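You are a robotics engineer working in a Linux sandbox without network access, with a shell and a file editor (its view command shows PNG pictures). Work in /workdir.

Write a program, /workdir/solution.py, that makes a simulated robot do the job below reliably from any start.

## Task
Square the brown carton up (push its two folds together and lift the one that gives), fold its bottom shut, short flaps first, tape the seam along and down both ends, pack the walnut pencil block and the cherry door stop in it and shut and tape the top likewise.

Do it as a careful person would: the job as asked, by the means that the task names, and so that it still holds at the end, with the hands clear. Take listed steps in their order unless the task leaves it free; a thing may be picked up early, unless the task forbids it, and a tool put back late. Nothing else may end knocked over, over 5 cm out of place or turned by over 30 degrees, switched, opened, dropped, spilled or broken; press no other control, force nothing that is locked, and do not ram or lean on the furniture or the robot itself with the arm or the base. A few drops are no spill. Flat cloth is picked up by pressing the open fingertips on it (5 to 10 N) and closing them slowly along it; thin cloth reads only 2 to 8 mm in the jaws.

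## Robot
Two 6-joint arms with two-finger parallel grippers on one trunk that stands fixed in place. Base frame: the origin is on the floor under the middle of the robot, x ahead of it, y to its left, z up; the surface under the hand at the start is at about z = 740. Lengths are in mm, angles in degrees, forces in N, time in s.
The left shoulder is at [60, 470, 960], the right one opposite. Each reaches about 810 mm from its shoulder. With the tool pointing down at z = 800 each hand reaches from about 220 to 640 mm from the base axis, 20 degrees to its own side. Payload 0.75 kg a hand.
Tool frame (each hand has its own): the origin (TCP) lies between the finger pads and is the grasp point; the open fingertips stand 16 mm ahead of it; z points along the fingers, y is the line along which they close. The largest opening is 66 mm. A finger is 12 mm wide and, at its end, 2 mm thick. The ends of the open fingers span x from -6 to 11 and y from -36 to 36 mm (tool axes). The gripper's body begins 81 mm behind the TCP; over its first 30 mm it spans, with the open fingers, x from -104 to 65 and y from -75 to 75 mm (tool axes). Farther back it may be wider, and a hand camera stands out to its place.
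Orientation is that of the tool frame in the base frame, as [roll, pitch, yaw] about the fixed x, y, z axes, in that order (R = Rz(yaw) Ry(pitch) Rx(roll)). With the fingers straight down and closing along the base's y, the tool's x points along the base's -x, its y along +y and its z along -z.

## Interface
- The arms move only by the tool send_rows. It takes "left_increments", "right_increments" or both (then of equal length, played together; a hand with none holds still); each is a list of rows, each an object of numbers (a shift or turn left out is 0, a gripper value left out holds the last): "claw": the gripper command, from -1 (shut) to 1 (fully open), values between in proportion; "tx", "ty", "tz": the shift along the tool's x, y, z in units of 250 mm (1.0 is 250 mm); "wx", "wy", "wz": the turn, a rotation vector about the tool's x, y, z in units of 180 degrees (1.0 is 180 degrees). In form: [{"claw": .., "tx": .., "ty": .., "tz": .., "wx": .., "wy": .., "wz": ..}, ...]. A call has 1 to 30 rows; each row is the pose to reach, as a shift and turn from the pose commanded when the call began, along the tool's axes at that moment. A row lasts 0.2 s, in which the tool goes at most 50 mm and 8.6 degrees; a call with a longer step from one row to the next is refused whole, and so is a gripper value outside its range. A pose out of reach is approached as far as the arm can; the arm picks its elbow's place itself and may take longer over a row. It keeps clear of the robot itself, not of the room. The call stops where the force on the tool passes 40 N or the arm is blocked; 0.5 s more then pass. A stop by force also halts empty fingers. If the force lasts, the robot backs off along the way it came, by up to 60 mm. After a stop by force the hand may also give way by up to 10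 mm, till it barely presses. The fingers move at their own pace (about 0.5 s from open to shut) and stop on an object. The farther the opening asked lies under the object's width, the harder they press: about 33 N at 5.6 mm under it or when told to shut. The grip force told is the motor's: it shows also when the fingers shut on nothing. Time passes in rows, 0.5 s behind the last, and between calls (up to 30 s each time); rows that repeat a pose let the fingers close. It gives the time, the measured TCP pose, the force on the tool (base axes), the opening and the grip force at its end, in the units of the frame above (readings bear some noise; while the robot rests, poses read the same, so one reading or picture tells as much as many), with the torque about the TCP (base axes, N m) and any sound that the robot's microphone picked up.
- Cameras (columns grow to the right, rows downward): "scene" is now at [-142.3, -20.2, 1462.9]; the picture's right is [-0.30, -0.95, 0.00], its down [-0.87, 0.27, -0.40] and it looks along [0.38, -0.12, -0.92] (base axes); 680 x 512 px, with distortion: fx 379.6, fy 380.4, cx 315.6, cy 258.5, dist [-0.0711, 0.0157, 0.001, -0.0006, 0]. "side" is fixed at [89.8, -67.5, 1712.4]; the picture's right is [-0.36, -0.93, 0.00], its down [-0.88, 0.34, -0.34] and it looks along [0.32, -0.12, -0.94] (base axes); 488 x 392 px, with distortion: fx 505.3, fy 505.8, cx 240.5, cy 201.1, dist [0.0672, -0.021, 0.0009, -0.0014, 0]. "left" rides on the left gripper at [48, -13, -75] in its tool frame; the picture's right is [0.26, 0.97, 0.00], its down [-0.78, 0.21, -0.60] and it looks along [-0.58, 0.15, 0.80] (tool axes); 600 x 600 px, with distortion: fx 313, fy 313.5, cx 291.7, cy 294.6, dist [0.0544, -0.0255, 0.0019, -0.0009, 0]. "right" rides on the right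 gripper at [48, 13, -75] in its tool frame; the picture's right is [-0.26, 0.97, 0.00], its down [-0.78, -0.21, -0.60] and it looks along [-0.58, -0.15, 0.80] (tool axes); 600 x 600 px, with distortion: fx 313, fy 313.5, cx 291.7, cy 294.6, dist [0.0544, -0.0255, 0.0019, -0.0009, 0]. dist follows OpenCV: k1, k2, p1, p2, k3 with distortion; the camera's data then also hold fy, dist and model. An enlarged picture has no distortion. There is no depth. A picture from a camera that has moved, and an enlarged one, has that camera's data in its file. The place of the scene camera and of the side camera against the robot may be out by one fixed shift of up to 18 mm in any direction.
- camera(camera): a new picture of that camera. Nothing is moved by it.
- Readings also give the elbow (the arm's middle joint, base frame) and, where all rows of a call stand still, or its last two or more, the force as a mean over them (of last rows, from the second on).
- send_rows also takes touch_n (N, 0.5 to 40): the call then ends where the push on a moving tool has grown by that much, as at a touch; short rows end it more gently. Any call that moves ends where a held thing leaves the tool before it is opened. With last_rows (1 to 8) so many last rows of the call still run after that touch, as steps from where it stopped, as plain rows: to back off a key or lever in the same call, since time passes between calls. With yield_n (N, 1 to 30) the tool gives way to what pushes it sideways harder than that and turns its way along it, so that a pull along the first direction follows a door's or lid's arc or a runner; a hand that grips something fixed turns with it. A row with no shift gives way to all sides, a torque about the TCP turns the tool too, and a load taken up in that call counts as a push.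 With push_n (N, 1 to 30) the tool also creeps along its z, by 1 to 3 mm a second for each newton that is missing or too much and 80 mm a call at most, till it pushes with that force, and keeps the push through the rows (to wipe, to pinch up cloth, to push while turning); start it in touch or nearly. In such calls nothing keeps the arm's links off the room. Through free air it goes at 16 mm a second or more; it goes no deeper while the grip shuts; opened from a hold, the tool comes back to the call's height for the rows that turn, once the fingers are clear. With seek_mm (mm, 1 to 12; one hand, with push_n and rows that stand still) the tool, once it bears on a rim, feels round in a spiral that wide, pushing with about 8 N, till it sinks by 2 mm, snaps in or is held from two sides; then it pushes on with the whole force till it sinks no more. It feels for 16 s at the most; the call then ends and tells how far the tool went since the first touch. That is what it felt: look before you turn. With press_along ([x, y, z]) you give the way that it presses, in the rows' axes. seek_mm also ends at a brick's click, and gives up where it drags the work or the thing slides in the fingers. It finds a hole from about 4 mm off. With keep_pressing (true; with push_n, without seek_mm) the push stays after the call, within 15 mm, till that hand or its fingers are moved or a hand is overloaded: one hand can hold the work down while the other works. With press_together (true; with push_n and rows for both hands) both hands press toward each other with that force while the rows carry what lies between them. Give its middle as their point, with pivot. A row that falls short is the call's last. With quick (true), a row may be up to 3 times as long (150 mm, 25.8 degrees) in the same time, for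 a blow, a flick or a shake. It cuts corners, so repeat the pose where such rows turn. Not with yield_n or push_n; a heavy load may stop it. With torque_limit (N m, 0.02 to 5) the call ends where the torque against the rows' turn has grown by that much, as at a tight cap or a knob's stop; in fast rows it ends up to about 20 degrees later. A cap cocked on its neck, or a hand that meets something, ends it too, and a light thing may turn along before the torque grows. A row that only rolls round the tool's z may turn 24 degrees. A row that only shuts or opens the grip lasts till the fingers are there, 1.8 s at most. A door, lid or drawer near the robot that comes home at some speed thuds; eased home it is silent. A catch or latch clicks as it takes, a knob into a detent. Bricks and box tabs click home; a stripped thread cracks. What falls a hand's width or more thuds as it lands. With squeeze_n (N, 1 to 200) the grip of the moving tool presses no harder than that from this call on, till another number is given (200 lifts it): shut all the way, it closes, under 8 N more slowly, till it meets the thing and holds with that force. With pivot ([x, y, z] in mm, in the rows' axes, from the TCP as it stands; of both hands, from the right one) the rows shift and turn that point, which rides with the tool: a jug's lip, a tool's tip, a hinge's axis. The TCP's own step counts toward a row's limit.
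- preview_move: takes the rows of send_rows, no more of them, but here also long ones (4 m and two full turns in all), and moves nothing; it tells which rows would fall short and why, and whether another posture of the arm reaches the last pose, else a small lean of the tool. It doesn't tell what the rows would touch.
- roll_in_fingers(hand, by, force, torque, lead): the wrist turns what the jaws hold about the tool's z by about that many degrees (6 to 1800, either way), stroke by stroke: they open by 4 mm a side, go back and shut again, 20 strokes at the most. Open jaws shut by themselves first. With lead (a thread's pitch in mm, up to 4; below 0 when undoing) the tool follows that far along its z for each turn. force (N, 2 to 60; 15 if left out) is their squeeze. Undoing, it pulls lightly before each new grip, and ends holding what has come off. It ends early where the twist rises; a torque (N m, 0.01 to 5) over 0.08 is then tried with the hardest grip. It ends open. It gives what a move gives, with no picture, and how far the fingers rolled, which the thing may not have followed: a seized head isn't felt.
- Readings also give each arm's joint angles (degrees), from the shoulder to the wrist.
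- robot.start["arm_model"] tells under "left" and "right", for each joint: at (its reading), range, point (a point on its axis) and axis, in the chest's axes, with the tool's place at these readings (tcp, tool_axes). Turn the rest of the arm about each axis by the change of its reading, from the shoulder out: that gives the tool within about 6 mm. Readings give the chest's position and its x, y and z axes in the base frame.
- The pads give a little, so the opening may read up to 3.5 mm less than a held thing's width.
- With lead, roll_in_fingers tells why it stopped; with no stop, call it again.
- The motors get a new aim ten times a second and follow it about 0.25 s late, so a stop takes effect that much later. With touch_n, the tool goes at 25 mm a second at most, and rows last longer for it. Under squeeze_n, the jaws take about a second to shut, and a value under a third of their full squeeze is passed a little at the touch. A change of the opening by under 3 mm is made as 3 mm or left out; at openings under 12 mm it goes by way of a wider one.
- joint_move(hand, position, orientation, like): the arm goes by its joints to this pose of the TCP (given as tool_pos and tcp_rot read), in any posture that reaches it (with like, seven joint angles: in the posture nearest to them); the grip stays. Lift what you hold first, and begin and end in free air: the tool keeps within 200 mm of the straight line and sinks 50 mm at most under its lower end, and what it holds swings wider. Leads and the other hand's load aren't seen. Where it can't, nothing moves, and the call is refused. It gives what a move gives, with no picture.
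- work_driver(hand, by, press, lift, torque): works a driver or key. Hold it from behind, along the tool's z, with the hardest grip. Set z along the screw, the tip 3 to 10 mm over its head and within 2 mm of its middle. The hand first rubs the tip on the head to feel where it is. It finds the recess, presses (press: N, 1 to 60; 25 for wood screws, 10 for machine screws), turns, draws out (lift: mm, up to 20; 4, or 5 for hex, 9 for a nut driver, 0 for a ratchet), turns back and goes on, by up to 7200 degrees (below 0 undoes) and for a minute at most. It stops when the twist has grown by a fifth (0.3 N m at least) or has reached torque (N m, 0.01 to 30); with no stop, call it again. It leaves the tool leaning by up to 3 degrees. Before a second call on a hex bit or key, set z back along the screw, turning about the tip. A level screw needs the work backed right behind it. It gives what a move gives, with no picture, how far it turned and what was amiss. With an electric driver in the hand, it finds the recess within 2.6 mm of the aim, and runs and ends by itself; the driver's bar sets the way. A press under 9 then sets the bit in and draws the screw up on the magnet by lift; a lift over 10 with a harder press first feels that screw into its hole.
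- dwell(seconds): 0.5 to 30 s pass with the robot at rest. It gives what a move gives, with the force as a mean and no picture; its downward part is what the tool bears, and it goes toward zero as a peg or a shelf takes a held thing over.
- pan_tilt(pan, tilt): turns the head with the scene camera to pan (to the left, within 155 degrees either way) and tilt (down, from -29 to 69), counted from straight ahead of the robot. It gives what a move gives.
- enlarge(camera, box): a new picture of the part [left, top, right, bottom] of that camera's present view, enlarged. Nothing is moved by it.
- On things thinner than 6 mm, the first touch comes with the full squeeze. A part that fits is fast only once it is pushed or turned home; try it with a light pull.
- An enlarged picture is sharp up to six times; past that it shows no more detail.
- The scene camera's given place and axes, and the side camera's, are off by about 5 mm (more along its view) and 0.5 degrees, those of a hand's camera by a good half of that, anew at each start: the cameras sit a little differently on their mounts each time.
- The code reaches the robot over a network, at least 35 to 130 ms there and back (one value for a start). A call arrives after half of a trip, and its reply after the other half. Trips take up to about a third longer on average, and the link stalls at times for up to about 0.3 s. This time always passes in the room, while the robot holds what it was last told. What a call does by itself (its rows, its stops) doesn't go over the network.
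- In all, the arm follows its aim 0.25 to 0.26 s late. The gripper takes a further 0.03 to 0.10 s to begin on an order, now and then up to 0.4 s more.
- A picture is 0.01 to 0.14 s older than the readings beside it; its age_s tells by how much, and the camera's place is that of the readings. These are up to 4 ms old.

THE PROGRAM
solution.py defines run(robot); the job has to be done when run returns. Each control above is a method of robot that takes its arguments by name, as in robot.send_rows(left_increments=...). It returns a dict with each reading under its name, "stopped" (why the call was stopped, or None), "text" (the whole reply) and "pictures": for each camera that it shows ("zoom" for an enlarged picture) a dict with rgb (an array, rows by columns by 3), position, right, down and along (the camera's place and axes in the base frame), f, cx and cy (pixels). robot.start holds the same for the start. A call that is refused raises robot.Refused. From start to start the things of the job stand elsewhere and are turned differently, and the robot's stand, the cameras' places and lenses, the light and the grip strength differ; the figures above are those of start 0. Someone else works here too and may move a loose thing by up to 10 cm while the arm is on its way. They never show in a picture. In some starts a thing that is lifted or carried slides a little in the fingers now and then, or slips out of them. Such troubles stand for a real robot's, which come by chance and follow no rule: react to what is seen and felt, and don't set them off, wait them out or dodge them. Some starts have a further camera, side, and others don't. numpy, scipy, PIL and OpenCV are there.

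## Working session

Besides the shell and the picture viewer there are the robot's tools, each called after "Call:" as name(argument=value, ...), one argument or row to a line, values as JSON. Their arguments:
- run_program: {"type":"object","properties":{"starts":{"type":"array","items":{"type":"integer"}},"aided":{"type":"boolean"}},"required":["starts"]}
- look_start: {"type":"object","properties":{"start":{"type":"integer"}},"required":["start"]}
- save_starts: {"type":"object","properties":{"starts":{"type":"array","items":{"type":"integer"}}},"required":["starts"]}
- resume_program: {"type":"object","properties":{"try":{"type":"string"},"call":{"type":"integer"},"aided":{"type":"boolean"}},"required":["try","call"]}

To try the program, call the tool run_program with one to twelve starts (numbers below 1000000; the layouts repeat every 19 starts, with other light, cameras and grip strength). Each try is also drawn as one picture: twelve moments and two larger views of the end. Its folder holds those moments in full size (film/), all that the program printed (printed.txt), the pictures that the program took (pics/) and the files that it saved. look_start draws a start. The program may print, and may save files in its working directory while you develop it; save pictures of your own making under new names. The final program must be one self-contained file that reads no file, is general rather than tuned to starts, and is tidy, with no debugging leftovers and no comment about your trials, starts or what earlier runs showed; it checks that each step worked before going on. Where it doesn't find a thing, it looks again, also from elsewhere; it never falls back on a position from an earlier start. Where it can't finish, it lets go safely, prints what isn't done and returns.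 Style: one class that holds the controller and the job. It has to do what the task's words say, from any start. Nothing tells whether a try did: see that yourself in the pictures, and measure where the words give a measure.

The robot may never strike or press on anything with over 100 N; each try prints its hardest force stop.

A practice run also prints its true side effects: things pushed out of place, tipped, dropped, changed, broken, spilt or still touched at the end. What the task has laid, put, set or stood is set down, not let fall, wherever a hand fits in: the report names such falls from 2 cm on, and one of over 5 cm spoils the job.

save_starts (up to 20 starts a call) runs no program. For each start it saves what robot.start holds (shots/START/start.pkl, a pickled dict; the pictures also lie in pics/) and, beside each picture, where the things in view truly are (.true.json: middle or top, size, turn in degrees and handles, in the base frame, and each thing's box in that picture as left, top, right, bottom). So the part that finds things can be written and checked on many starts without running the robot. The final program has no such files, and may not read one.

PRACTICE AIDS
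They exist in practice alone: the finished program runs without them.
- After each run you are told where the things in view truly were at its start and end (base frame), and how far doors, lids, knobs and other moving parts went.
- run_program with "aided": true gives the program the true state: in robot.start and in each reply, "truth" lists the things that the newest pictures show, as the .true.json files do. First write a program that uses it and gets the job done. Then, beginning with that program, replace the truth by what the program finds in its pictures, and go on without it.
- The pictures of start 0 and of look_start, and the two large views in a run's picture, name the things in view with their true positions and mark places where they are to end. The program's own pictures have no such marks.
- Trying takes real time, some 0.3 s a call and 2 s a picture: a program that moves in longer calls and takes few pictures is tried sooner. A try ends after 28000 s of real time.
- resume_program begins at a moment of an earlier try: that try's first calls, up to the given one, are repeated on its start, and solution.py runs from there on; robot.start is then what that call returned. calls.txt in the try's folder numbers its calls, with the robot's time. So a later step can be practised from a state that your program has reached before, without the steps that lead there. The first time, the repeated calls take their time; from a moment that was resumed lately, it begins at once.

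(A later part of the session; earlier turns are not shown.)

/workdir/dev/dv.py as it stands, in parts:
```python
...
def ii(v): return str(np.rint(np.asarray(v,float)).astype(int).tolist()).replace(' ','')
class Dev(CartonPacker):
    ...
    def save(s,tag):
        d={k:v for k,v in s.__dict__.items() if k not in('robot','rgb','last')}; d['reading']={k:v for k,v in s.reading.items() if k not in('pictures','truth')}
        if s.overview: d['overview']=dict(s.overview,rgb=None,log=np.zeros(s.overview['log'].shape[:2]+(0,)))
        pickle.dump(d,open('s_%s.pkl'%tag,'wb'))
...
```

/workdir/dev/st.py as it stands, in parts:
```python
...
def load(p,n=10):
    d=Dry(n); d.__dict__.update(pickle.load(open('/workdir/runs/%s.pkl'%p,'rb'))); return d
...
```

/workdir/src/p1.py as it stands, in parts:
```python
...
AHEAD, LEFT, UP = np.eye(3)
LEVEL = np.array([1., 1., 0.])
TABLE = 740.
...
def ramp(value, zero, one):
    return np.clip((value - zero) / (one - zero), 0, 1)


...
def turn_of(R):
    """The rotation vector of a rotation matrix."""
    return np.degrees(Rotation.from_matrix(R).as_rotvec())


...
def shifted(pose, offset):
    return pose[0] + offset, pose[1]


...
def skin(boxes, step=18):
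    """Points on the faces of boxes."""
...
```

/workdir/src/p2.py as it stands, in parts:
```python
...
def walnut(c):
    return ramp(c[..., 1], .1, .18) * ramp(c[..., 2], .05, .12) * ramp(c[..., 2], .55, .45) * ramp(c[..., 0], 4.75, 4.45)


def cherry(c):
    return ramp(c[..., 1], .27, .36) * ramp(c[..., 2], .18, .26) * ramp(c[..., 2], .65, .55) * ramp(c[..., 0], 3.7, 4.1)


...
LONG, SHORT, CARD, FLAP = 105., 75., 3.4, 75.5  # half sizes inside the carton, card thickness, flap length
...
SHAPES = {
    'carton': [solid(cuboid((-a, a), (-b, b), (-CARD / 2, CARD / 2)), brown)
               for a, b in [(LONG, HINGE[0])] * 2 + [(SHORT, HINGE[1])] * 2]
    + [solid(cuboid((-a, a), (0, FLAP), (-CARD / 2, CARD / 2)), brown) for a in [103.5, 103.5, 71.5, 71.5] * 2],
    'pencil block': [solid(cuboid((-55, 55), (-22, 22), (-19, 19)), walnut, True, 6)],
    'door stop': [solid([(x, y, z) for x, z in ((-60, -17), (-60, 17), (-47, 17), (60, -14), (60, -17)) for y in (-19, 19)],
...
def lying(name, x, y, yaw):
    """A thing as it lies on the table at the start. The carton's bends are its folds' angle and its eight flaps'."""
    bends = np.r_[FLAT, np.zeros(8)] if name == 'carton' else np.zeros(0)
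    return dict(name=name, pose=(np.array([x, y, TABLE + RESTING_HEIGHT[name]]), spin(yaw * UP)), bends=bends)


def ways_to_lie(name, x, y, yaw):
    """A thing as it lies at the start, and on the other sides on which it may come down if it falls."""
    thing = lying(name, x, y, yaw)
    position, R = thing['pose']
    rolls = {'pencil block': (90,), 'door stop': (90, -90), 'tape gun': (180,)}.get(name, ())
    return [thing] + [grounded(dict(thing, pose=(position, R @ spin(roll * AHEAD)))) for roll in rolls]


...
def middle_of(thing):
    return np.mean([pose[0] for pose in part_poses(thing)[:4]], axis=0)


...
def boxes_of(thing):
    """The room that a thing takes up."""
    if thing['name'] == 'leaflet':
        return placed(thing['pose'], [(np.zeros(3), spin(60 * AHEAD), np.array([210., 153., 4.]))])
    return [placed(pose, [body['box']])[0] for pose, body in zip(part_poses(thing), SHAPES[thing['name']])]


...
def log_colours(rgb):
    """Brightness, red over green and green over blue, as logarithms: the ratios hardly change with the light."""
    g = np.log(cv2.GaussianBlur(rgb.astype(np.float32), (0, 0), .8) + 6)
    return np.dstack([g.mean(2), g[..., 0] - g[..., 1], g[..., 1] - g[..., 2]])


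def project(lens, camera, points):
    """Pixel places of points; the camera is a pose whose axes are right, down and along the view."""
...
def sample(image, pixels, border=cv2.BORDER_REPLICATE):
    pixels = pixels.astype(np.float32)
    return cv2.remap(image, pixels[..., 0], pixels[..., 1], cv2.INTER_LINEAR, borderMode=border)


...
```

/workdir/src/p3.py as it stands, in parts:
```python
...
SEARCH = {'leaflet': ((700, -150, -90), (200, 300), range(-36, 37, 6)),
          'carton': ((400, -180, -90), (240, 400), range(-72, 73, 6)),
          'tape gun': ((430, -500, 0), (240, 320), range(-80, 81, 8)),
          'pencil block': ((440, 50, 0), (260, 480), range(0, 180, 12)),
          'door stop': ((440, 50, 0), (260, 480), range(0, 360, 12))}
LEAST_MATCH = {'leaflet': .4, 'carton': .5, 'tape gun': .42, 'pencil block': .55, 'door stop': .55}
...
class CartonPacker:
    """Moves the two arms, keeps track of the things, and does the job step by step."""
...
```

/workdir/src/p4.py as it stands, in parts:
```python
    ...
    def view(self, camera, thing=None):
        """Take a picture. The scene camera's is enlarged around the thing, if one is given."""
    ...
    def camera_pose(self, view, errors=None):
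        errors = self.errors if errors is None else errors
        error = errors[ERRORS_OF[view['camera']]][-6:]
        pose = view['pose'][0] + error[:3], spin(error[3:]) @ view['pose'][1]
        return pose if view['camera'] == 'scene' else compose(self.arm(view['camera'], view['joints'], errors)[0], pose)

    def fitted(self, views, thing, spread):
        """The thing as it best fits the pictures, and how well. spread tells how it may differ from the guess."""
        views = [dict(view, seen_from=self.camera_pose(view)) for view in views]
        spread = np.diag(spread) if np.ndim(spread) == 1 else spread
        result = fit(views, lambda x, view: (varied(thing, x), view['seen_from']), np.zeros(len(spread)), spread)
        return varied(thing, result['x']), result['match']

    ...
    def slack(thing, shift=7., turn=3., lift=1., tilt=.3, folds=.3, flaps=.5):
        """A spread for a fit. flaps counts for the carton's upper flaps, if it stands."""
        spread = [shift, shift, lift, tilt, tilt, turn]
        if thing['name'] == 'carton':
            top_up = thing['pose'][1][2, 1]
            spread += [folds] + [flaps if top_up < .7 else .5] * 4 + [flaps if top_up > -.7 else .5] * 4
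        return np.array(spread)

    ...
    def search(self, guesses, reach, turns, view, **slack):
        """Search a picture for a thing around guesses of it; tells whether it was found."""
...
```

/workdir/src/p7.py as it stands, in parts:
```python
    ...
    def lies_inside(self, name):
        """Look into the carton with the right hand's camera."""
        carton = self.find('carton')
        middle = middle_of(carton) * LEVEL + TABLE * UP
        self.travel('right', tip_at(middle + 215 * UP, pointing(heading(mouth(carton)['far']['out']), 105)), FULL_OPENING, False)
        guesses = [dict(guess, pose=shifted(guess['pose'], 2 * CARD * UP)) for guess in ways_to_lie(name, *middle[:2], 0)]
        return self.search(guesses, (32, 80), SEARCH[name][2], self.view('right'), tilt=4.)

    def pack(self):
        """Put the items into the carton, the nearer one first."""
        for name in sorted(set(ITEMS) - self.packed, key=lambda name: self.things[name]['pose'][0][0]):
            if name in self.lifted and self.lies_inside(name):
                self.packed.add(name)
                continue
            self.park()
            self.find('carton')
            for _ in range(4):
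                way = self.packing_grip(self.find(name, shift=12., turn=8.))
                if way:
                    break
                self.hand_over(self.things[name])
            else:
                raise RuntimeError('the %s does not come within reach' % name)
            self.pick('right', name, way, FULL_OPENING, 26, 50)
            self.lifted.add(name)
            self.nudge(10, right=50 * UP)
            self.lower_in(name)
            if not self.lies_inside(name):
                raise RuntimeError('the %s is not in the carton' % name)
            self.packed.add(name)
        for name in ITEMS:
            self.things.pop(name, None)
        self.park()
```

```bash
cd /workdir; cut -c1-200 runs/078_start10/printed.txt | grep -v 'see carton' | head -50; ls runs/078_start10 | tr '\n' ' '; cat dev/st.py; cat dev/mont.py
```

```text
== 12_0 pack call 592 t 1118 cpu 0
  594 see door stop 0.95 at [355,109,757] yaw 14 err [8,0,0] 0 tilt 0/0
  599 see door stop 0.95 at [355,109,757] yaw 14 err [8,0,0] 0 tilt 0/0
  613 see door stop 0.96 at [266,17,757] yaw -105 err [9,-1,0] 0 tilt 0/0
  620 see door stop 0.03 FAIL at [266,18,757] yaw -104 err [16,87,0] 1 tilt 0/0
!! 621 12_0 the door stop is no longer where it was pack:1760 pick:1520 still_there:1012 [89,90,90,90,90,1,0,0,0]
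== 12_0 pack call 625 t 1192 cpu 5
  627 see door stop 0.12 FAIL at [280,12,757] yaw -104 err [30,81,0] 1 tilt 0/0
  628 search door stop 0.89 at [260,-69,757] yaw -105 err [10,0,0] 0 tilt 0/0
  629 see door stop 0.96 at [259,-70,757] yaw -105 err [9,-1,0] 0 tilt 0/0
  635 see door stop 0.94 at [259,-69,757] yaw -105 err [9,0,0] 0 tilt 0/0
  648 see door stop 0.96 at [269,19,757] yaw -106 err [9,-1,0] 0 tilt 0/0
  654 see door stop 0.97 at [269,19,757] yaw -106 err [9,-1,0] 0 tilt 0/0
    658 pack:17 R[281,64,813] o[-1,1,0] F[0,2,-3] w37 [260,21,808] y-107 t0 [483,112,759] y60 t0
    665 lower_in:12 R[441,-149,833] o[0,-1,0] F[0,1,1] w37 [391,-150,810] y179 t22 [483,112,759] y60 t0
    667 lower_in:14 R[441,-125,803] o[0,-3,-1] F[-1,-2,3] w37 [390,-126,783] y179 t19 [483,112,759] y60 t0
    669 lower_in:17 R[441,-123,802] o[0,-1,-1] F[0,1,1] w66 [393,-127,763] y180 t8 [483,112,759] y60 t0
    671 lower_in:18 R[439,-149,1005] o[-2,-1,-1] F[1,1,-3] w66 [393,-127,763] y180 t8 [483,112,759] y60 t0
  674 search door stop FAIL
!! 675 12_0 the door stop is not in the carton pack:1765 [89,90,90,90,90,1,0,0,0]
== 12_0 pack call 679 t 1295 cpu 15
  683 search door stop 0.43 at [430,-128,763] yaw -2 err [37,-1,0] -2 tilt 1/8
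  687 see pencil block 0.69 at [491,112,759] yaw 60 err [8,0,0] 0 tilt 0/0
  692 see pencil block 0.82 at [491,112,759] yaw 60 err [8,0,0] 0 tilt 0/0
  708 see pencil block 0.63 at [268,39,759] yaw -178 err [8,-1,0] 1 tilt 0/0
  715 see pencil block 0.59 at [268,40,759] yaw -178 err [8,0,0] 1 tilt 0/0
    720 pack:17 R[226,38,811] o[0,-1,-2] F[0,2,-3] w43 [393,-127,763] y180 t8 [260,39,808] y-180 t0
    727 lower_in:12 R[443,-167,833] o[1,-3,0] F[-1,0,1] w43 [393,-127,763] y180 t8 [397,-168,812] y-1 t24
    732 lower_in:14 R[442,-169,807] o[0,1,3] F[0,0,2] w43 [393,-127,763] y180 t8 [396,-171,786] y-1 t23
    734 lower_in:17 R[442,-171,806] o[1,0,2] F[1,1,2] w66 [393,-127,763] y-180 t8 [401,-169,765] y-3 t6
    736 lower_in:18 R[438,-162,1006] o[-3,2,0] F[1,1,-2] w66 [393,-127,763] y-180 t8 [401,-169,765] y-3 t6
  739 search pencil block 0.81 at [418,-168,766] yaw 176 err [17,1,1] 0 tilt 1/6
== 13_0 crease_short_flaps call 741 t 1430 cpu 25



........................................................................................................................................................................................................
!! 621 12_0 the door stop is no longer where it was pack:1760 pick:1520 still_there:1012 [89,90,90,90,90,1,0,0,0]
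!! 675 12_0 the door stop is not in the carton pack:1765 [89,90,90,90,90,1,0,0,0]
== end at (13, 0) call 741 t 1430
calls.txt fail0621.jpg fail0675.jpg film film.png k0620.pkl k0627.pkl k0659.pkl k0721.pkl p0658.jpg p0665.jpg p0667.jpg p0669.jpg p0671.jpg p0720.jpg p0727.jpg p0732.jpg p0734.jpg p0736.jpg pics printed.txt q0674.pkl q0683.pkl q0739.pkl s_12_0.pkl s_12_0b.pkl s_12_0c.pkl s_13_0.pkl s_fail621.pkl s_fail675.pkl solution.py v0593s.jpg v0594s.jpg v0599s.jpg v0613s.jpg v0620s.jpg v0626s.jpg v0627s.jpg v0629s.jpg v0635s.jpg v0648s.jpg v0654s.jpg v0659s.jpg v0663s.jpg v0672s.jpg v0674r.jpg v0680s.jpg v0683r.jpg v0686s.jpg v0687s.jpg v0692s.jpg v0708s.jpg v0715s.jpg v0721s.jpg v0725s.jpg v0737s.jpg v0739r.jpg exec(open('/workdir/dev/dr.py').read().split("CART=0; LIM=5")[0]); CART=0; LIM=5
def load(p,n=10):
    d=Dry(n); d.__dict__.update(pickle.load(open('/workdir/runs/%s.pkl'%p,'rb'))); return d
def why(d,hand,way,spared=(),opening=None):
    Q=[d.joints_for(hand,p) for p in way]
    if any(q is None for q in Q): return 'far'
    t=d.tracks({hand:way[:1]+way},35)
    if not t: return 'no track leeway %d jump %d'%(min(map(leeway,Q)),np.abs(np.diff(Q,axis=0)).max())
    t=np.array(t[hand]); m=np.minimum(t-JOINT_RANGE[0],JOINT_RANGE[1]-t).min(0)
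    return 'lee %s room %d'%(ii(m),d.clearances(hand,t,d.obstacles(hand,spared),opening).min())
import sys
from PIL import Image, ImageDraw
def mont(files,out='/tmp/m.png',cols=3,w=660):
    ims=[Image.open(f).convert('RGB') for f in files]
    ims=[i.resize((w,int(i.height*w/i.width)),Image.LANCZOS) for i in ims]
    h=max(i.height for i in ims); rows=(len(ims)+cols-1)//cols
    W=Image.new('RGB',(w*min(cols,len(ims)),h*rows))
    for k,i in enumerate(ims):
        ImageDraw.Draw(i).text((4,4),files[k].split('/')[-1],fill=(255,255,0))
        W.paste(i,((k%cols)*w,(k//cols)*h))
    W.save(out)
if __name__=='__main__':
    mont(sys.argv[3:],cols=int(sys.argv[1]),w=int(sys.argv[2]))
```

```bash
cd /workdir; cat src/p2.py
```

```text
# ---------------------------------------------------------------- shapes of the things


def brown(c):
    return ramp(c[..., 1], .03, .09) * ramp(c[..., 2], .1, .2) * ramp(c[..., 0], 3.3, 3.7)


def walnut(c):
    return ramp(c[..., 1], .1, .18) * ramp(c[..., 2], .05, .12) * ramp(c[..., 2], .55, .45) * ramp(c[..., 0], 4.75, 4.45)


def cherry(c):
    return ramp(c[..., 1], .27, .36) * ramp(c[..., 2], .18, .26) * ramp(c[..., 2], .65, .55) * ramp(c[..., 0], 3.7, 4.1)


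def red(c):
    return ramp(c[..., 1] - c[..., 2], .15, .3) * ramp(c[..., 1], .25, .4)


def amber(c):
    return ramp(c[..., 1], .12, .22) * ramp(c[..., 2], .2, .35)


def black(c):
    return ramp(c[..., 0], 4.8, 4.4)


def white(c):
    return ramp(np.abs(c[..., 1]) + np.abs(c[..., 2]), .3, .2) * ramp(c[..., 0], 4.5, 4.8)


def solid(corners, colour, creases=False, step=9.):
    """A convex body: its face planes, and points strewn along its edges with the two faces that meet there."""
    corners = np.array(corners, float)
    planes = np.unique(ConvexHull(corners).equations.round(5) + 0., axis=0)
    on = np.abs(corners @ planes[:, :3].T + planes[:, 3]) < .02
    points, tangents, faces = [], [], []
    for (a, on_a), (b, on_b) in itertools.combinations(zip(corners, on), 2):
        pair, length = np.flatnonzero(on_a & on_b), norm(b - a)
        if len(pair) == 2 and length > 4.5:
            count = max(1, int(length / step))
            points += [a + (b - a) * (k + .5) / count for k in range(count)]
            tangents += [(b - a) / length] * count
            faces += [pair] * count
    sharp = planes[faces][:, :, :3].prod(1).sum(1) < .8
    return dict(corners=corners, planes=planes, points=np.array(points), tangents=np.array(tangents),
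                faces=np.array(faces), crease=sharp & creases, colour=colour, box=block(*zip(corners.min(0), corners.max(0))))


def cuboid(x, y, z):
    return list(itertools.product(x, y, z))


def cylinder(x, y, radius, heights, sides=24):
    return [(x + radius * cos(a), y + radius * sin(a), z) for a in np.arange(sides) * 360 / sides for z in heights]


LONG, SHORT, CARD, FLAP = 105., 75., 3.4, 75.5  # half sizes inside the carton, card thickness, flap length
HINGE = (50.8, 47.2)  # the long and the short flaps' hinges, from the carton's middle
FLAT = 2.  # the angle at the flat carton's folds
ROLLER, ROLLER_RADIUS = np.array([141., -50., 0.]), 11.  # in the gun's axes: x to its nose, z up as it lies
HANDLE, NOSE = np.array([-87., -17.7, 0.]), np.array([152., -50., -25.])
SHAPES = {
    'carton': [solid(cuboid((-a, a), (-b, b), (-CARD / 2, CARD / 2)), brown)
               for a, b in [(LONG, HINGE[0])] * 2 + [(SHORT, HINGE[1])] * 2]
    + [solid(cuboid((-a, a), (0, FLAP), (-CARD / 2, CARD / 2)), brown) for a in [103.5, 103.5, 71.5, 71.5] * 2],
    'pencil block': [solid(cuboid((-55, 55), (-22, 22), (-19, 19)), walnut, True, 6)],
    'door stop': [solid([(x, y, z) for x, z in ((-60, -17), (-60, 17), (-47, 17), (60, -14), (60, -17)) for y in (-19, 19)],
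                        cherry, True, 6)],
    'tape gun': [solid([c for x, y, z in (((-152, -25), 7.5, 13.5), ((-149, -28), 10.5, 13.5), ((-149, -28), 7.5, 16.5))
                        for c in cuboid(x, (-17.7 - y, -17.7 + y), (-z, z))], red, False, 6),
                 solid(cylinder(36, 9.6, 52.5, (-24.5, 24.5)), amber, True),
                 solid(cylinder(36, 9.6, 36, (-25.5, 25.5)), red),
                 solid(cylinder(*ROLLER[:2], ROLLER_RADIUS, (-25, 25), 12), black),
                 solid([(x, y, z) for x, y in ((-38, 21), (-38, -33), (140, -55), (147, -50), (65, 20)) for z in (-27.5, -25.5)], black)],
    'leaflet': [solid([(x, y + d, z) for x in (-210, 210) for y, z in ((-76, -132), (76, 132)) for d in (0, 2)],
                      white, False, 20)],
}
RESTING_HEIGHT = {'carton': CARD, 'pencil block': 19., 'door stop': 17., 'tape gun': 27.5, 'leaflet': 132.}


def lying(name, x, y, yaw):
    """A thing as it lies on the table at the start. The carton's bends are its folds' angle and its eight flaps'."""
    bends = np.r_[FLAT, np.zeros(8)] if name == 'carton' else np.zeros(0)
    return dict(name=name, pose=(np.array([x, y, TABLE + RESTING_HEIGHT[name]]), spin(yaw * UP)), bends=bends)


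def ways_to_lie(name, x, y, yaw):
    """A thing as it lies at the start, and on the other sides on which it may come down if it falls."""
    thing = lying(name, x, y, yaw)
    position, R = thing['pose']
    rolls = {'pencil block': (90,), 'door stop': (90, -90), 'tape gun': (180,)}.get(name, ())
    return [thing] + [grounded(dict(thing, pose=(position, R @ spin(roll * AHEAD)))) for roll in rolls]


def varied(thing, change):
    """A thing after a shift, a turn and a change of its bends."""
    position, R = thing['pose']
    return dict(thing, pose=(position + change[:3], spin(change[3:6]) @ R), bends=thing['bends'] + change[6:])


def bent(carton, angles):
    """The carton with some of its bends, given by their places, set anew."""
    return dict(carton, bends=np.array([angles.get(k, angle) for k, angle in enumerate(carton['bends'])], float))


def part_poses(thing):
    """The poses of a thing's bodies. The carton's own pose is its front wall's, with x along it and y from bottom
    to top; its bodies are the front, back, left and right wall, then their bottom flaps, then their top flaps."""
    if thing['name'] != 'carton':
        return [thing['pose']] * len(SHAPES[thing['name']])
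    origin, R = thing['pose']
    along, up, inward = R.T
    s, c = sin(thing['bends'][0]), cos(thing['bends'][0])
    side, normal = c * along + s * inward, c * inward - s * along
    poses = [(origin + SHORT * side + offset + n * CARD / 2, np.array([R @ [m[2], 0, -m[0]], up, n]).T)
             for offset, n in ((-SHORT * side, -inward), (SHORT * side, inward), (-LONG * along, normal), (LONG * along, -normal))
             for m in [n @ R]]
    for k, angle in enumerate(thing['bends'][1:]):
        (middle, wall), end, s, c = poses[k % 4], 1 if k > 3 else -1, sin(angle), cos(angle)
        poses.append((middle + end * HINGE[k % 4 > 1] * up, wall @ [[end, 0, 0], [0, end * c, end * s], [0, -s, c]]))
    return poses


def middle_of(thing):
    return np.mean([pose[0] for pose in part_poses(thing)[:4]], axis=0)


def grounded(thing):
    """The thing as it rests on the table, with one of its axes upright."""
    R = thing['pose'][1]
    upright = R[:, np.abs(R[2]).argmax()]
    thing = dict(thing, pose=swung(thing['pose'], middle_of(thing), np.degrees(np.cross(upright * np.sign(upright[2]), UP))))
    return dict(thing, pose=shifted(thing['pose'], (TABLE - np.vstack(corners_of(thing))[:, 2].min()) * UP))


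def mouth(carton):
    """The standing carton's upper flaps by side: each one's place in bends, its hinge's middle and outward normal."""
    first, poses, flaps = 8 if carton['pose'][1][2, 1] > 0 else 4, part_poses(carton), {}
    for k in range(4):
        normal = poses[k][1][:, 2]
        side = ('far' if normal[0] > 0 else 'near') if k < 2 else ('left' if normal[1] > 0 else 'right')
        flaps[side] = dict(index=first + k - 3, hinge=poses[first + k][0], out=normal, angle=carton['bends'][first + k - 3])
    return flaps


def on_flap(flap, angle, reach, off=0.):
    """For a flap folded in by an angle: a point so far from its hinge and off its outer face, the way from
    the hinge to its edge, and its outer face's normal."""
    edgeward, normal = cos(angle) * UP - sin(angle) * flap['out'], cos(angle) * flap['out'] + sin(angle) * UP
    return flap['hinge'] + reach * edgeward + (CARD / 2 + off) * normal, edgeward, normal


def boxes_of(thing):
    """The room that a thing takes up."""
    if thing['name'] == 'leaflet':
        return placed(thing['pose'], [(np.zeros(3), spin(60 * AHEAD), np.array([210., 153., 4.]))])
    return [placed(pose, [body['box']])[0] for pose, body in zip(part_poses(thing), SHAPES[thing['name']])]


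def corners_of(thing):
    return [body['corners'] @ R.T + p for (p, R), body in zip(part_poses(thing), SHAPES[thing['name']])]


# ---------------------------------------------------------------- fitting shapes to pictures


def log_colours(rgb):
    """Brightness, red over green and green over blue, as logarithms: the ratios hardly change with the light."""
    g = np.log(cv2.GaussianBlur(rgb.astype(np.float32), (0, 0), .8) + 6)
    return np.dstack([g.mean(2), g[..., 0] - g[..., 1], g[..., 1] - g[..., 2]])


def project(lens, camera, points):
    """Pixel places of points; the camera is a pose whose axes are right, down and along the view."""
    fx, fy, cx, cy, k1, k2, p1, p2 = lens
    Q = (points - camera[0]) @ camera[1]
    depth = np.maximum(Q[..., 2], 1.)
    x, y = Q[..., 0] / depth, Q[..., 1] / depth
    r = np.minimum(x * x + y * y, 2.2)
    k = 1 + k1 * r + k2 * r * r
    return np.stack([fx * (x * k + 2 * p1 * x * y + p2 * (r + 2 * x * x)) + cx,
                     fy * (y * k + p1 * (r + 2 * y * y) + 2 * p2 * x * y) + cy], -1)


def sample(image, pixels, border=cv2.BORDER_REPLICATE):
    pixels = pixels.astype(np.float32)
    return cv2.remap(image, pixels[..., 0], pixels[..., 1], cv2.INTER_LINEAR, borderMode=border)


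def hidden(points, eye, normals, offsets):
    """Which points a convex body, given by its face planes, hides from the eye."""
    out, slope = points @ normals.T + offsets, (eye - points) @ normals.T
    slope[np.abs(slope) < 1e-9] = 1e-9
    at = -out / slope
    return np.maximum(np.where(slope < 0, at, 0).max(1), 2 / norm(eye - points)) < np.where(slope > 0, at, 1).min(1)


def shadowed(points, eye, boxes):
    """Which points lie behind any of the boxes."""
    behind = np.zeros(len(points), bool)
    for middle, R, half in boxes:
        if (np.abs((eye - middle) @ R) > half).any():
            normals = np.vstack([R.T, -R.T])
            behind |= hidden(points, eye, normals, -normals @ middle - np.tile(half, 2))
    return behind


def in_place(poses, bodies, points):
    positions, axes = (np.array(v)[bodies] for v in zip(*poses))
    return np.einsum('nij,nj->ni', axes, points) + positions


def outline(thing, eye, screens):
    """The points of a thing's edges that show from the eye: their bodies, and places and tangents in those."""
    shape, poses, found = SHAPES[thing['name']], part_poses(thing), []
    for k, (body, (p, R)) in enumerate(zip(shape, poses)):
        facing = (body['planes'] @ np.r_[R.T @ (eye - p), 1] > 0)[body['faces']]
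        keep = (facing[:, 0] != facing[:, 1]) | (facing[:, 0] & body['crease'])
        if thing['name'] == 'carton':  # a crease that is hardly bent doesn't show
            straight, y = np.abs(thing['bends'][1:]) < 15, body['points'][:, 1]
            keep &= ~((np.abs(y) > HINGE[k > 1] - .1) & straight[k + 4 * (y > 0)] if k < 4 else (y < .1) & straight[k - 4])
        found.append((np.full(keep.sum(), k), body['points'][keep], body['tangents'][keep]))
    bodies, points, tangents = (np.concatenate(v) for v in zip(*found))
    places = in_place(poses, bodies, points)
    seen = ~shadowed(places, eye, screens)
    for k, (body, (p, R)) in enumerate(zip(shape, poses)):
        normals = body['planes'][:, :3] @ R.T
        seen &= (bodies == k) | ~hidden(places, eye, normals, body['planes'][:, 3] - normals @ p + .2 * (len(shape) < 12) - .2)
    return bodies[seen], points[seen], tangents[seen]


def probe(view, model, x, spread):
    """Where a picture should show edges, their outward normals, and how they move with each unknown."""
    thing, camera = model(x, view)
    shape, poses, lens = SHAPES[thing['name']], part_poses(thing), view['lens']
    bodies, points, tangents = outline(thing, camera[0], view['screens'])
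    places = in_place(poses, bodies, points)
    pixels, depth = project(lens, camera, places), (places - camera[0]) @ camera[1][:, 2]
    along, scale = project(lens, camera, in_place(poses, bodies, points + tangents)) - pixels, lens[0] / np.maximum(depth, 1)
    ok = ((pixels > 3) & (pixels < np.array(view['log'].shape[1::-1]) - 4)).all(1) & (depth > 25) & (norm(along) > .25 * scale)
    if ok.sum() < 4:
        return None
    bodies, points, pixels, along = bodies[ok], points[ok], pixels[ok], along[ok] / norm(along[ok])[:, None]
    middles = np.array([body['corners'].mean(0) for body in shape])[bodies]
    inward = project(lens, camera, in_place(poses, bodies, points + .05 * (middles - points))) - pixels
    normals = along @ [[0, 1], [-1, 0]]
    normals *= np.where((inward * normals).sum(1) > 0, -1, 1)[:, None]
    slopes = []
    for column in spread.T:
        other, moved = model(x + .02 * column, view)
        slopes.append(((project(lens, moved, in_place(part_poses(other), bodies, points)) - pixels) * normals).sum(1) / .02)
    return dict(log=view['log'], pixels=pixels, normals=normals, along=along, slopes=np.array(slopes).T, scale=scale[ok],
                colours=np.array([body['colour'] for body in shape])[bodies])


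def edge_profile(p, reach):
    """Contrast along each probe's normal, and how well the colour on its inner side suits the body."""
    across = p['pixels'][:, None] + p['normals'][:, None] * np.arange(-reach - 4, reach + 5.)[:, None]
    strip = sum(sample(p['log'], across + k * p['along'][:, None]) for k in (-4, -2, 0, 2, 4)) / 5
    contrast = norm((strip[:, 5:-3] - strip[:, 3:-5]) * [.5, 1.2, .7])
    inner, suits = (strip[:, :-8] + strip[:, 1:-7]) / 2, np.zeros_like(contrast)
    for colour in set(p['colours']):
        suits[p['colours'] == colour] = colour(inner[p['colours'] == colour])
    strength = contrast ** 2 / (contrast ** 2 + .03 ** 2) * suits * (contrast >= maximum_filter1d(contrast, 3, axis=1))
    return contrast, strength


def narrow(probes, mean, cov, rng, rounds=8, count=900):
    """Narrow a cloud of guesses down to those whose edges lie on edges of the pictures."""
    root = np.linalg.cholesky(cov)
    slopes = np.vstack([p['slopes'] for p in probes]) @ root
    sizes, modes = np.linalg.eigh(slopes.T @ slopes / len(slopes))
    felt = sizes >= min(.05, sizes[-1])
    slopes, basis, rest = slopes @ modes[:, felt], root @ modes[:, felt], root @ modes[:, ~felt]
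    reach = int(np.clip(3 * norm(slopes).max(), 8, 110))
    strength = np.vstack([edge_profile(p, reach)[1] for p in probes])
    blurred = np.array([np.minimum(gaussian_filter1d(strength, w, axis=1, mode='constant') * w * 2.5,
                                   maximum_filter1d(strength, 4 * w + 1, axis=1)) for w in (1, 2, 4, 8, 16, 32)], np.float32)
    rows, centre, cloud = np.arange(len(slopes)), np.zeros(felt.sum()), np.eye(felt.sum())
    for _ in range(rounds):
        root = np.linalg.cholesky(cloud)
        table = blurred[np.clip(np.round(np.log2(.4 * norm(slopes @ root) + 1e-6)), 0, 5).astype(int), rows].ravel()
        guesses = centre + rng.standard_normal((count, len(centre))) @ root.T
        index = np.clip(np.rint(guesses @ slopes.T).astype(int) + reach, 0, 2 * reach) + rows * (2 * reach + 1)
        score = min(.25, 60 / len(rows)) * table[index].sum(1) - .5 * ((guesses @ basis.T + mean) ** 2).sum(1)
        best = guesses[np.argsort(-score)[:count // 12]]
        centre, cloud = best.mean(0), .75 * np.cov(best.T).reshape(cloud.shape) + .25 * cloud
    return basis @ centre, 3 * basis @ cloud @ basis.T + rest @ rest.T + .004 * np.eye(len(mean))


def polish(probes, mean, width):
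    """One least-squares step onto the nearest edges. Also gives the covariance and how well each point hit."""
    reach, found = int(3 * width + 2), []
    for p in probes:
        contrast, strength = edge_profile(p, reach)
        a, b, c = contrast[:, :-2], contrast[:, 1:-1], contrast[:, 2:]
        at = np.arange(1 - reach, reach) + np.clip(.5 * (a - c) / np.minimum(a - 2 * b + c, -1e-6), -.5, .5)
        merit = strength[:, 1:-1] * np.exp(-.5 * (at / (width * np.maximum(1, p['scale'] / 1.5))[:, None]) ** 2)
        best = np.arange(len(merit)), merit.argmax(1)
        found.append((at[best], merit[best], np.hypot(.7, .9 * p['scale'])))
    offsets, hits, noise = (np.concatenate(v) for v in zip(*found))
    slopes, weights = np.vstack([p['slopes'] for p in probes]), hits * (hits > .1) / noise ** 2 / 4
    cov = np.linalg.inv(slopes.T @ (slopes * weights[:, None]) + np.eye(len(mean)))
    return cov @ (slopes.T @ (weights * offsets) - mean), cov, hits


def fit(views, model, start, spread, sweeps=2):
    """Fit unknowns to pictures. model(x, view) gives a thing and the camera; the prior is start + spread @ noise.
    The result's match is the share of the expected edge points that were found."""
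    spread = spread[:, spread.any(0)]
    rng, z, cov = np.random.default_rng(0), np.zeros(spread.shape[1]), np.eye(spread.shape[1])
    for width in [0] * sweeps + [2.5, 1.8, 1.5, 1.5]:
        probes = [p for p in (probe(view, model, start + spread @ z, spread) for view in views) if p]
        if not probes:
            return dict(x=start, cov=spread @ spread.T, match=0., hits=0.)
        if width:
            step, cov, hits = polish(probes, z, width)
        else:
            step, cov = narrow(probes, z, cov, rng)
        z = z + step
    return dict(x=start + spread @ z, cov=spread @ cov @ spread.T, match=hits.sum() / max(len(hits), 25), hits=hits.sum())


def likely_places(view, camera, thing, reach, turns, count=5, cell=4.):
    """Copies of a thing, shifted over the table and turned, whose silhouette has its colours and stands out."""
    middle, eye, pad = middle_of(thing), camera[0], 380
    cells = np.array([np.arange(-r - pad, r + pad + 1, cell) for r in reach], object)
    grid = np.stack(np.meshgrid(*cells, [0], indexing='ij'), -1)[:, :, 0].astype(float) + middle
    picture = sample(view['log'], project(view['lens'], camera, grid), cv2.BORDER_CONSTANT)
    shape, size, found = SHAPES[thing['name']], int(2 * pad / cell) + 1, []
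    maps = {colour: colour(picture).astype(np.float32) for colour in {body['colour'] for body in shape}}
    for turn in turns:
        guess, masks = dict(thing, pose=swung(thing['pose'], middle, turn * UP)), np.zeros((size, size), np.uint8)
        for k, corners in enumerate(corners_of(guess)):
            flat = eye + (corners - eye) * ((middle[2] - eye[2]) / (corners[:, 2:] - eye[2]))
            cv2.fillConvexPoly(masks, cv2.convexHull(np.rint((flat - middle + pad)[:, 1::-1] / cell).astype(np.int32)), k + 1)
        ring = (cv2.dilate(masks, np.ones((11, 11))) > 0) & (cv2.dilate(masks, np.ones((3, 3))) == 0)
        score = 0
        for colour, image in maps.items():
            inside = np.isin(masks, [k + 1 for k, body in enumerate(shape) if body['colour'] is colour])
            kernel = inside / (masks > 0).sum() - ring / ring.sum() * inside.sum() / (masks > 0).sum()
            score = score + cv2.matchTemplate(image, kernel.astype(np.float32), cv2.TM_CCORR)
        for i, j in np.argwhere(score == cv2.dilate(score, np.ones((15, 15)))):
            found.append((score[i, j], turn, np.array([i * cell - reach[0], j * cell - reach[1], 0])))
    chosen = []
    for score, turn, shift in sorted(found, key=lambda f: -f[0])[:200]:
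        if all(norm(shift - s) > 25 or abs(wrap(turn - t)) > 25 for t, s in chosen):
            chosen.append((turn, shift))
    return [dict(thing, pose=shifted(swung(thing['pose'], middle, turn * UP), shift)) for turn, shift in chosen[:count]]
```

```bash
cd /workdir/runs/078_start10; python3 ../../dev/mont.py 3 500 v0674r.jpg v0683r.jpg v0739r.jpg
```

```text
(no output)
```

View /tmp/m.png

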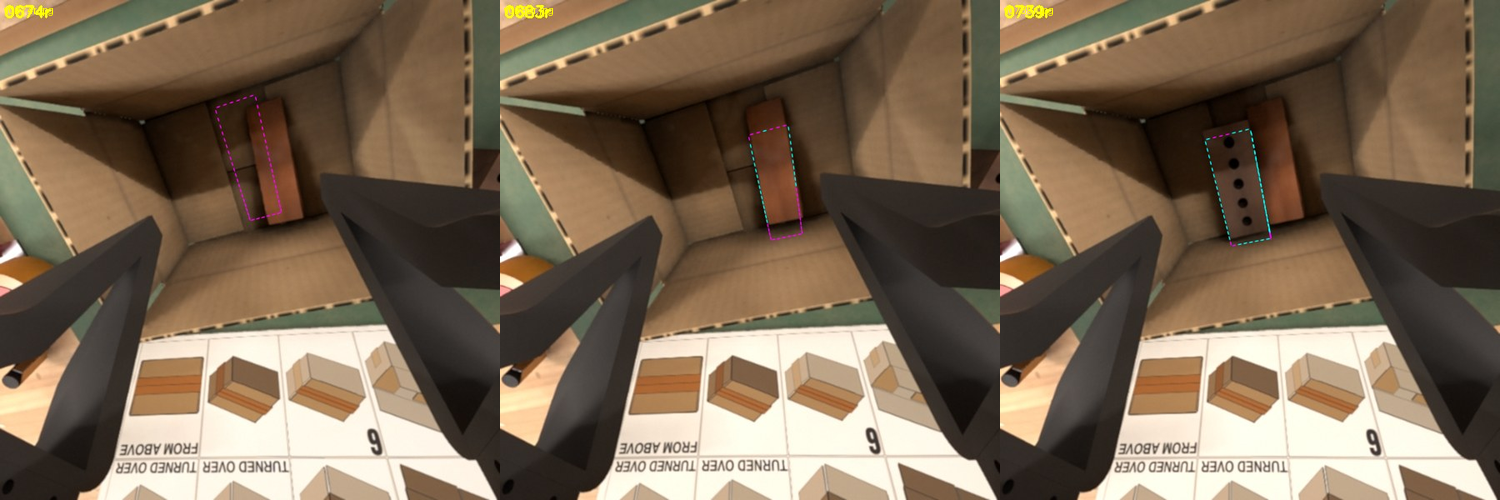

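```bash
cd /workdir; cat > /tmp/t.py <<'E'
exec(open('/workdir/dev/st.py').read())
q=pickle.load(open('runs/078_start10/q0739.pkl','rb')); v=q['views'][0]; L=log_colours(v['rgb'])
for n,(x,y) in dict(stop_top=(315,135),stop_mid=(325,180),stop_low=(335,240),block=(265,200),block2=(300,260),floor=(375,190),floor2=(215,210),wall=(300,90)).items(): print(n,L[y-2:y+3,x-2:x+3].mean((0,1)).round(2).tolist(),cherry(L[y,x]),walnut(L[y,x]))
E
python3 /tmp/t.py; sed -n 1,60p dev/dr.py | cut -c1-200
```

```text
stop_top [3.140000104904175, 0.6800000071525574, 0.75] 0.0 0.0
stop_mid [3.890000104904175, 0.5299999713897705, 0.4399999976158142] 0.44587016 1.0
stop_low [4.389999866485596, 0.5199999809265137, 0.41999998688697815] 1.0 1.0
block [3.619999885559082, 0.4399999976158142, 0.41999998688697815] 0.0 1.0
block2 [3.640000104904175, 0.33000001311302185, 0.23000000417232513] 0.03947648 1.0
floor [4.119999885559082, 0.30000001192092896, 0.3799999952316284] 0.31973487 1.0
floor2 [3.25, 0.4399999976158142, 0.6499999761581421] 0.0 0.0
wall [4.110000133514404, 0.30000001192092896, 0.3700000047683716] 0.307904 1.0
import sys,pickle,glob,traceback,time
exec(compile(''.join(open(f).read() for f in sorted(glob.glob('/workdir/src/p[1-9].py'))),'job','exec'))
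np.set_printoptions(precision=1,suppress=True,linewidth=220)
LAY=pickle.load(open('/workdir/dev/lay.pkl','rb'))
def ii(v): return str(np.rint(np.asarray(v,float)).astype(int).tolist()).replace(' ','')
class Rob:
    Refused=KeyError
    def __init__(s,n): s.start={k:v for k,v in pickle.load(open(f'/workdir/shots/{n}/start.pkl','rb')).items() if k!='pictures'}
    def __getattr__(s,k): return lambda **a:dict(stopped=None,text='heard: rip snap')
class Dry(CartonPacker):
    def __init__(s,n): super().__init__(Rob(n)); s.lay=LAY[n]; s.worst={}; s.rows=0; s.log=[]
    def view(s,*a): return None
    def see(s,name,*a,**k): return True
    def find(s,name,**k):
        if name not in s.things: s.things[name]=lying(name,*s.lay[name])
        return s.things[name]
    def calibrate(s,c): pass
    def check_tape(s,*a): pass
    def search(s,g,*a,**k): s.things[g[0]['name']]=g[0]; return True
    def see_held(s,h,pivots=(0,),cameras=()):
        name,pose=s.held[h]; pv=list(pivots)
        s.held[h]=name,swung(pose,PADS,(50 if len(pv)>5 else pv[-1] if len(pv)==4 else 0)*LEFT); s.call('dwell')
    def pick(s,h,name,*a): s.target=name; super().pick(h,name,*a); s.log.append('%s%s'%(h[0],name[0]))
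    def grasp(s,h,a,b): s.grip(**{h:0.}); s.reading[h+'_gripper_width']=(a+b)/2
    def follow(s,tracks,push=None,opening=None):
        s.opening.update(opening or {}); f=sys._getframe(1)
        while f.f_code.co_name in('move','nudge','bear','grip','relax','press','grasp','travel','park'): f=f.f_back
        key='%s:%d'%(f.f_code.co_name,f.f_lineno-f.f_code.co_firstlineno); N=max(map(len,tracks.values())); s.rows+=N+3
        for k in sorted(set(list(range(0,N,2))+[N-1])):
            for h,t in tracks.items():
                s.goal[h]=t[min(k,len(t)-1)]; s.reading[h+'_joint angles']=np.insert(s.goal[h],2,0)
                if not s.held[h] and h in(opening or {}): s.reading[h+'_gripper_width']=s.opening[h]
            s.call('dwell')
            for h in tracks:
                q=[s.goal[h]]; m=dict(joint=leeway(q[0]),pitch=q[0][4]-4)
                m['arm']=s.clearances(h,q,s.arm_boxes(HANDS[h=='left']))[0]/2
                m['things']=s.clearances(h,q,[BASE_PLATE]+s.thing_boxes('carton',s.holds(h),getattr(s,'target',None)))[0]/2
                body=hand_skin(h,round(s.opening[h])); body=body[body[:,2]<-30]; p,R=s.pose(h)
                m['body']=distance([body@R.T+p],[TABLE_TOP]+(boxes_of(s.things['carton']) if 'carton' in s.things and CART else []))[0]/2
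                for kk,v in m.items():
                    v=v*2 if kk in('arm','things','body') else v
                    if v<(LIM*2 if kk in('arm','things','body') else LIM): s.worst[(key,h[0],kk)]=min(v,s.worst.get((key,h[0],kk),99))
        s.push.update(push or {})
CART=0; LIM=5
if __name__=='__main__':
    exec(sys.argv[2] if len(sys.argv)>2 else '')
    allw={}
    for n in eval(sys.argv[1]):
        d=Dry(n); t0=time.time(); out=[]
        try:
            for words,*steps in d.plan():
                for st in steps:
                    st(); nm=getattr(st,'func',st).__name__
                    if nm in('bring_near','stand_up','roll_over'): out.append(ii(middle_of(d.things['carton'])[:2]))
        except RuntimeError as e:
            tb=traceback.extract_tb(e.__traceback__); out.append('FAIL %s %s'%(e,['%s:%d'%(t.name,t.lineno) for t in tb[1:]]))
        print(n,'%.0fs rows %d'%(time.time()-t0,d.rows),*out,*[l for l in d.log if l!='rt'])
        for k,v in d.worst.items(): allw.setdefault(k,[]).append((round(v),n))
    for k,v in allw.items(): print(*k,len(v),sorted(v)[:4])
```

```bash
cd /workdir; python3 - <<'E'
import re
p=open('src/p2.py').read()
p=p.replace('''def red(c):''','''def shaded_wood(c):
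    """Either wood, in a picture whose colours are told as differences from the card around it."""
    return ramp(c[..., 1] - .55 * c[..., 2], .02, .08)


def red(c):''')
p=p.replace("colours=np.array([body['colour'] for body in shape])[bodies])","colours=np.array(colours_of(thing))[bodies])")
p=p.replace('''def corners_of(thing):''','''def colours_of(thing):
    return [thing.get('colour', body['colour']) for body in SHAPES[thing['name']]]


def corners_of(thing):''')
p=p.replace("shape, size, found = SHAPES[thing['name']], int(2 * pad / cell) + 1, []","colours, size, found = colours_of(thing), int(2 * pad / cell) + 1, []")
p=p.replace("for colour in {body['colour'] for body in shape}}","for colour in set(colours)}")
p=p.replace("[k + 1 for k, body in enumerate(shape) if body['colour'] is colour]","[k + 1 for k, own in enumerate(colours) if own is colour]")
open('src/p2.py','w').write(p)
p=open('src/p7.py').read()
a=p.index("        guesses = [dict(guess, pose=shifted(guess['pose'], 2 * CARD * UP))"); b=p.index("    def pack(self)")
p=p[:a]+'''        view = self.view('right')
        walls = project(view['lens'], self.camera_pose(view), skin(boxes_of(carton)[:4]))
        view['log'] = view['log'] - np.median(sample(view['log'], walls[None]), axis=1)
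        guesses = [dict(guess, pose=shifted(guess['pose'], 2 * CARD * UP), colour=shaded_wood) for guess in ways_to_lie(name, *middle[:2], 0)]
        return self.search(guesses, (32, 80), SEARCH[name][2], view, tilt=4.)

'''+p[b:]
open('src/p7.py','w').write(p)
E
cat > /tmp/t.py <<'E'
exec(open('/workdir/dev/st.py').read())
from PIL import Image
for f,name in (('0674','door stop'),('0683','door stop'),('0739','pencil block'),('0674','pencil block'),('0739','door stop')):
    q=pickle.load(open('runs/078_start10/q%s.pkl'%f,'rb')); v=q['views'][0]; v['log']=log_colours(v['rgb'])
    d=load('078_start10/s_13_0'); d.things=dict(q['things']); carton=d.things['carton']; middle=middle_of(carton)*LEVEL+TABLE*UP
    if f=='0739': d.things['door stop']=lying('door stop',401,-127,180); d.things['pencil block']=lying('pencil block',409,-169,0)
    walls = project(v['lens'], d.camera_pose(v), skin(boxes_of(carton)[:4])); m=np.median(sample(v['log'], walls[None]), axis=1); v['log']=v['log']-m
    guesses = [dict(guess, pose=shifted(guess['pose'], 2 * CARD * UP), colour=shaded_wood) for guess in ways_to_lie(name, *middle[:2], 0)]
    LEAST_MATCH[name]=0; t0=time.time()
    CartonPacker.search(d,guesses,(32,80),SEARCH[name][2],v,tilt=4.); th=d.things[name]
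    print(f,name,m.round(2).tolist(),ii(th['pose'][0]),ii(turn_of(th['pose'][1])),'%.2f'%d.fitted([v],th,d.slack(th,.1,.1,.1,.1))[1],time.time()-t0)
    Image.fromarray((shaded_wood(v['log'])*255).astype('uint8')).save('/tmp/w%s.png'%f)
E
python3 /tmp/t.py; python3 dev/mont.py 2 400 /tmp/w0674.png /tmp/w0739.png
```

```text
0674 door stop [[4.139999866485596, 0.25999999046325684, 0.33000001311302185]] [402,-126,763] [-2,-2,178] 0.95 0.7691974639892578
0683 door stop [[4.119999885559082, 0.25, 0.3199999928474426]] [402,-126,764] [-2,-1,178] 0.96 0.6655490398406982
0739 pencil block [[4.110000133514404, 0.25, 0.3199999928474426]] [410,-167,766] [-1,1,-3] 0.94 0.3379080295562744
0674 pencil block [[4.139999866485596, 0.25999999046325684, 0.33000001311302185]] [402,-126,769] [90,-2,-1] 0.65 0.30643248558044434
0739 door stop [[4.110000133514404, 0.25, 0.3199999928474426]] [402,-126,763] [-2,-1,178] 0.93 0.5654201507568359
```

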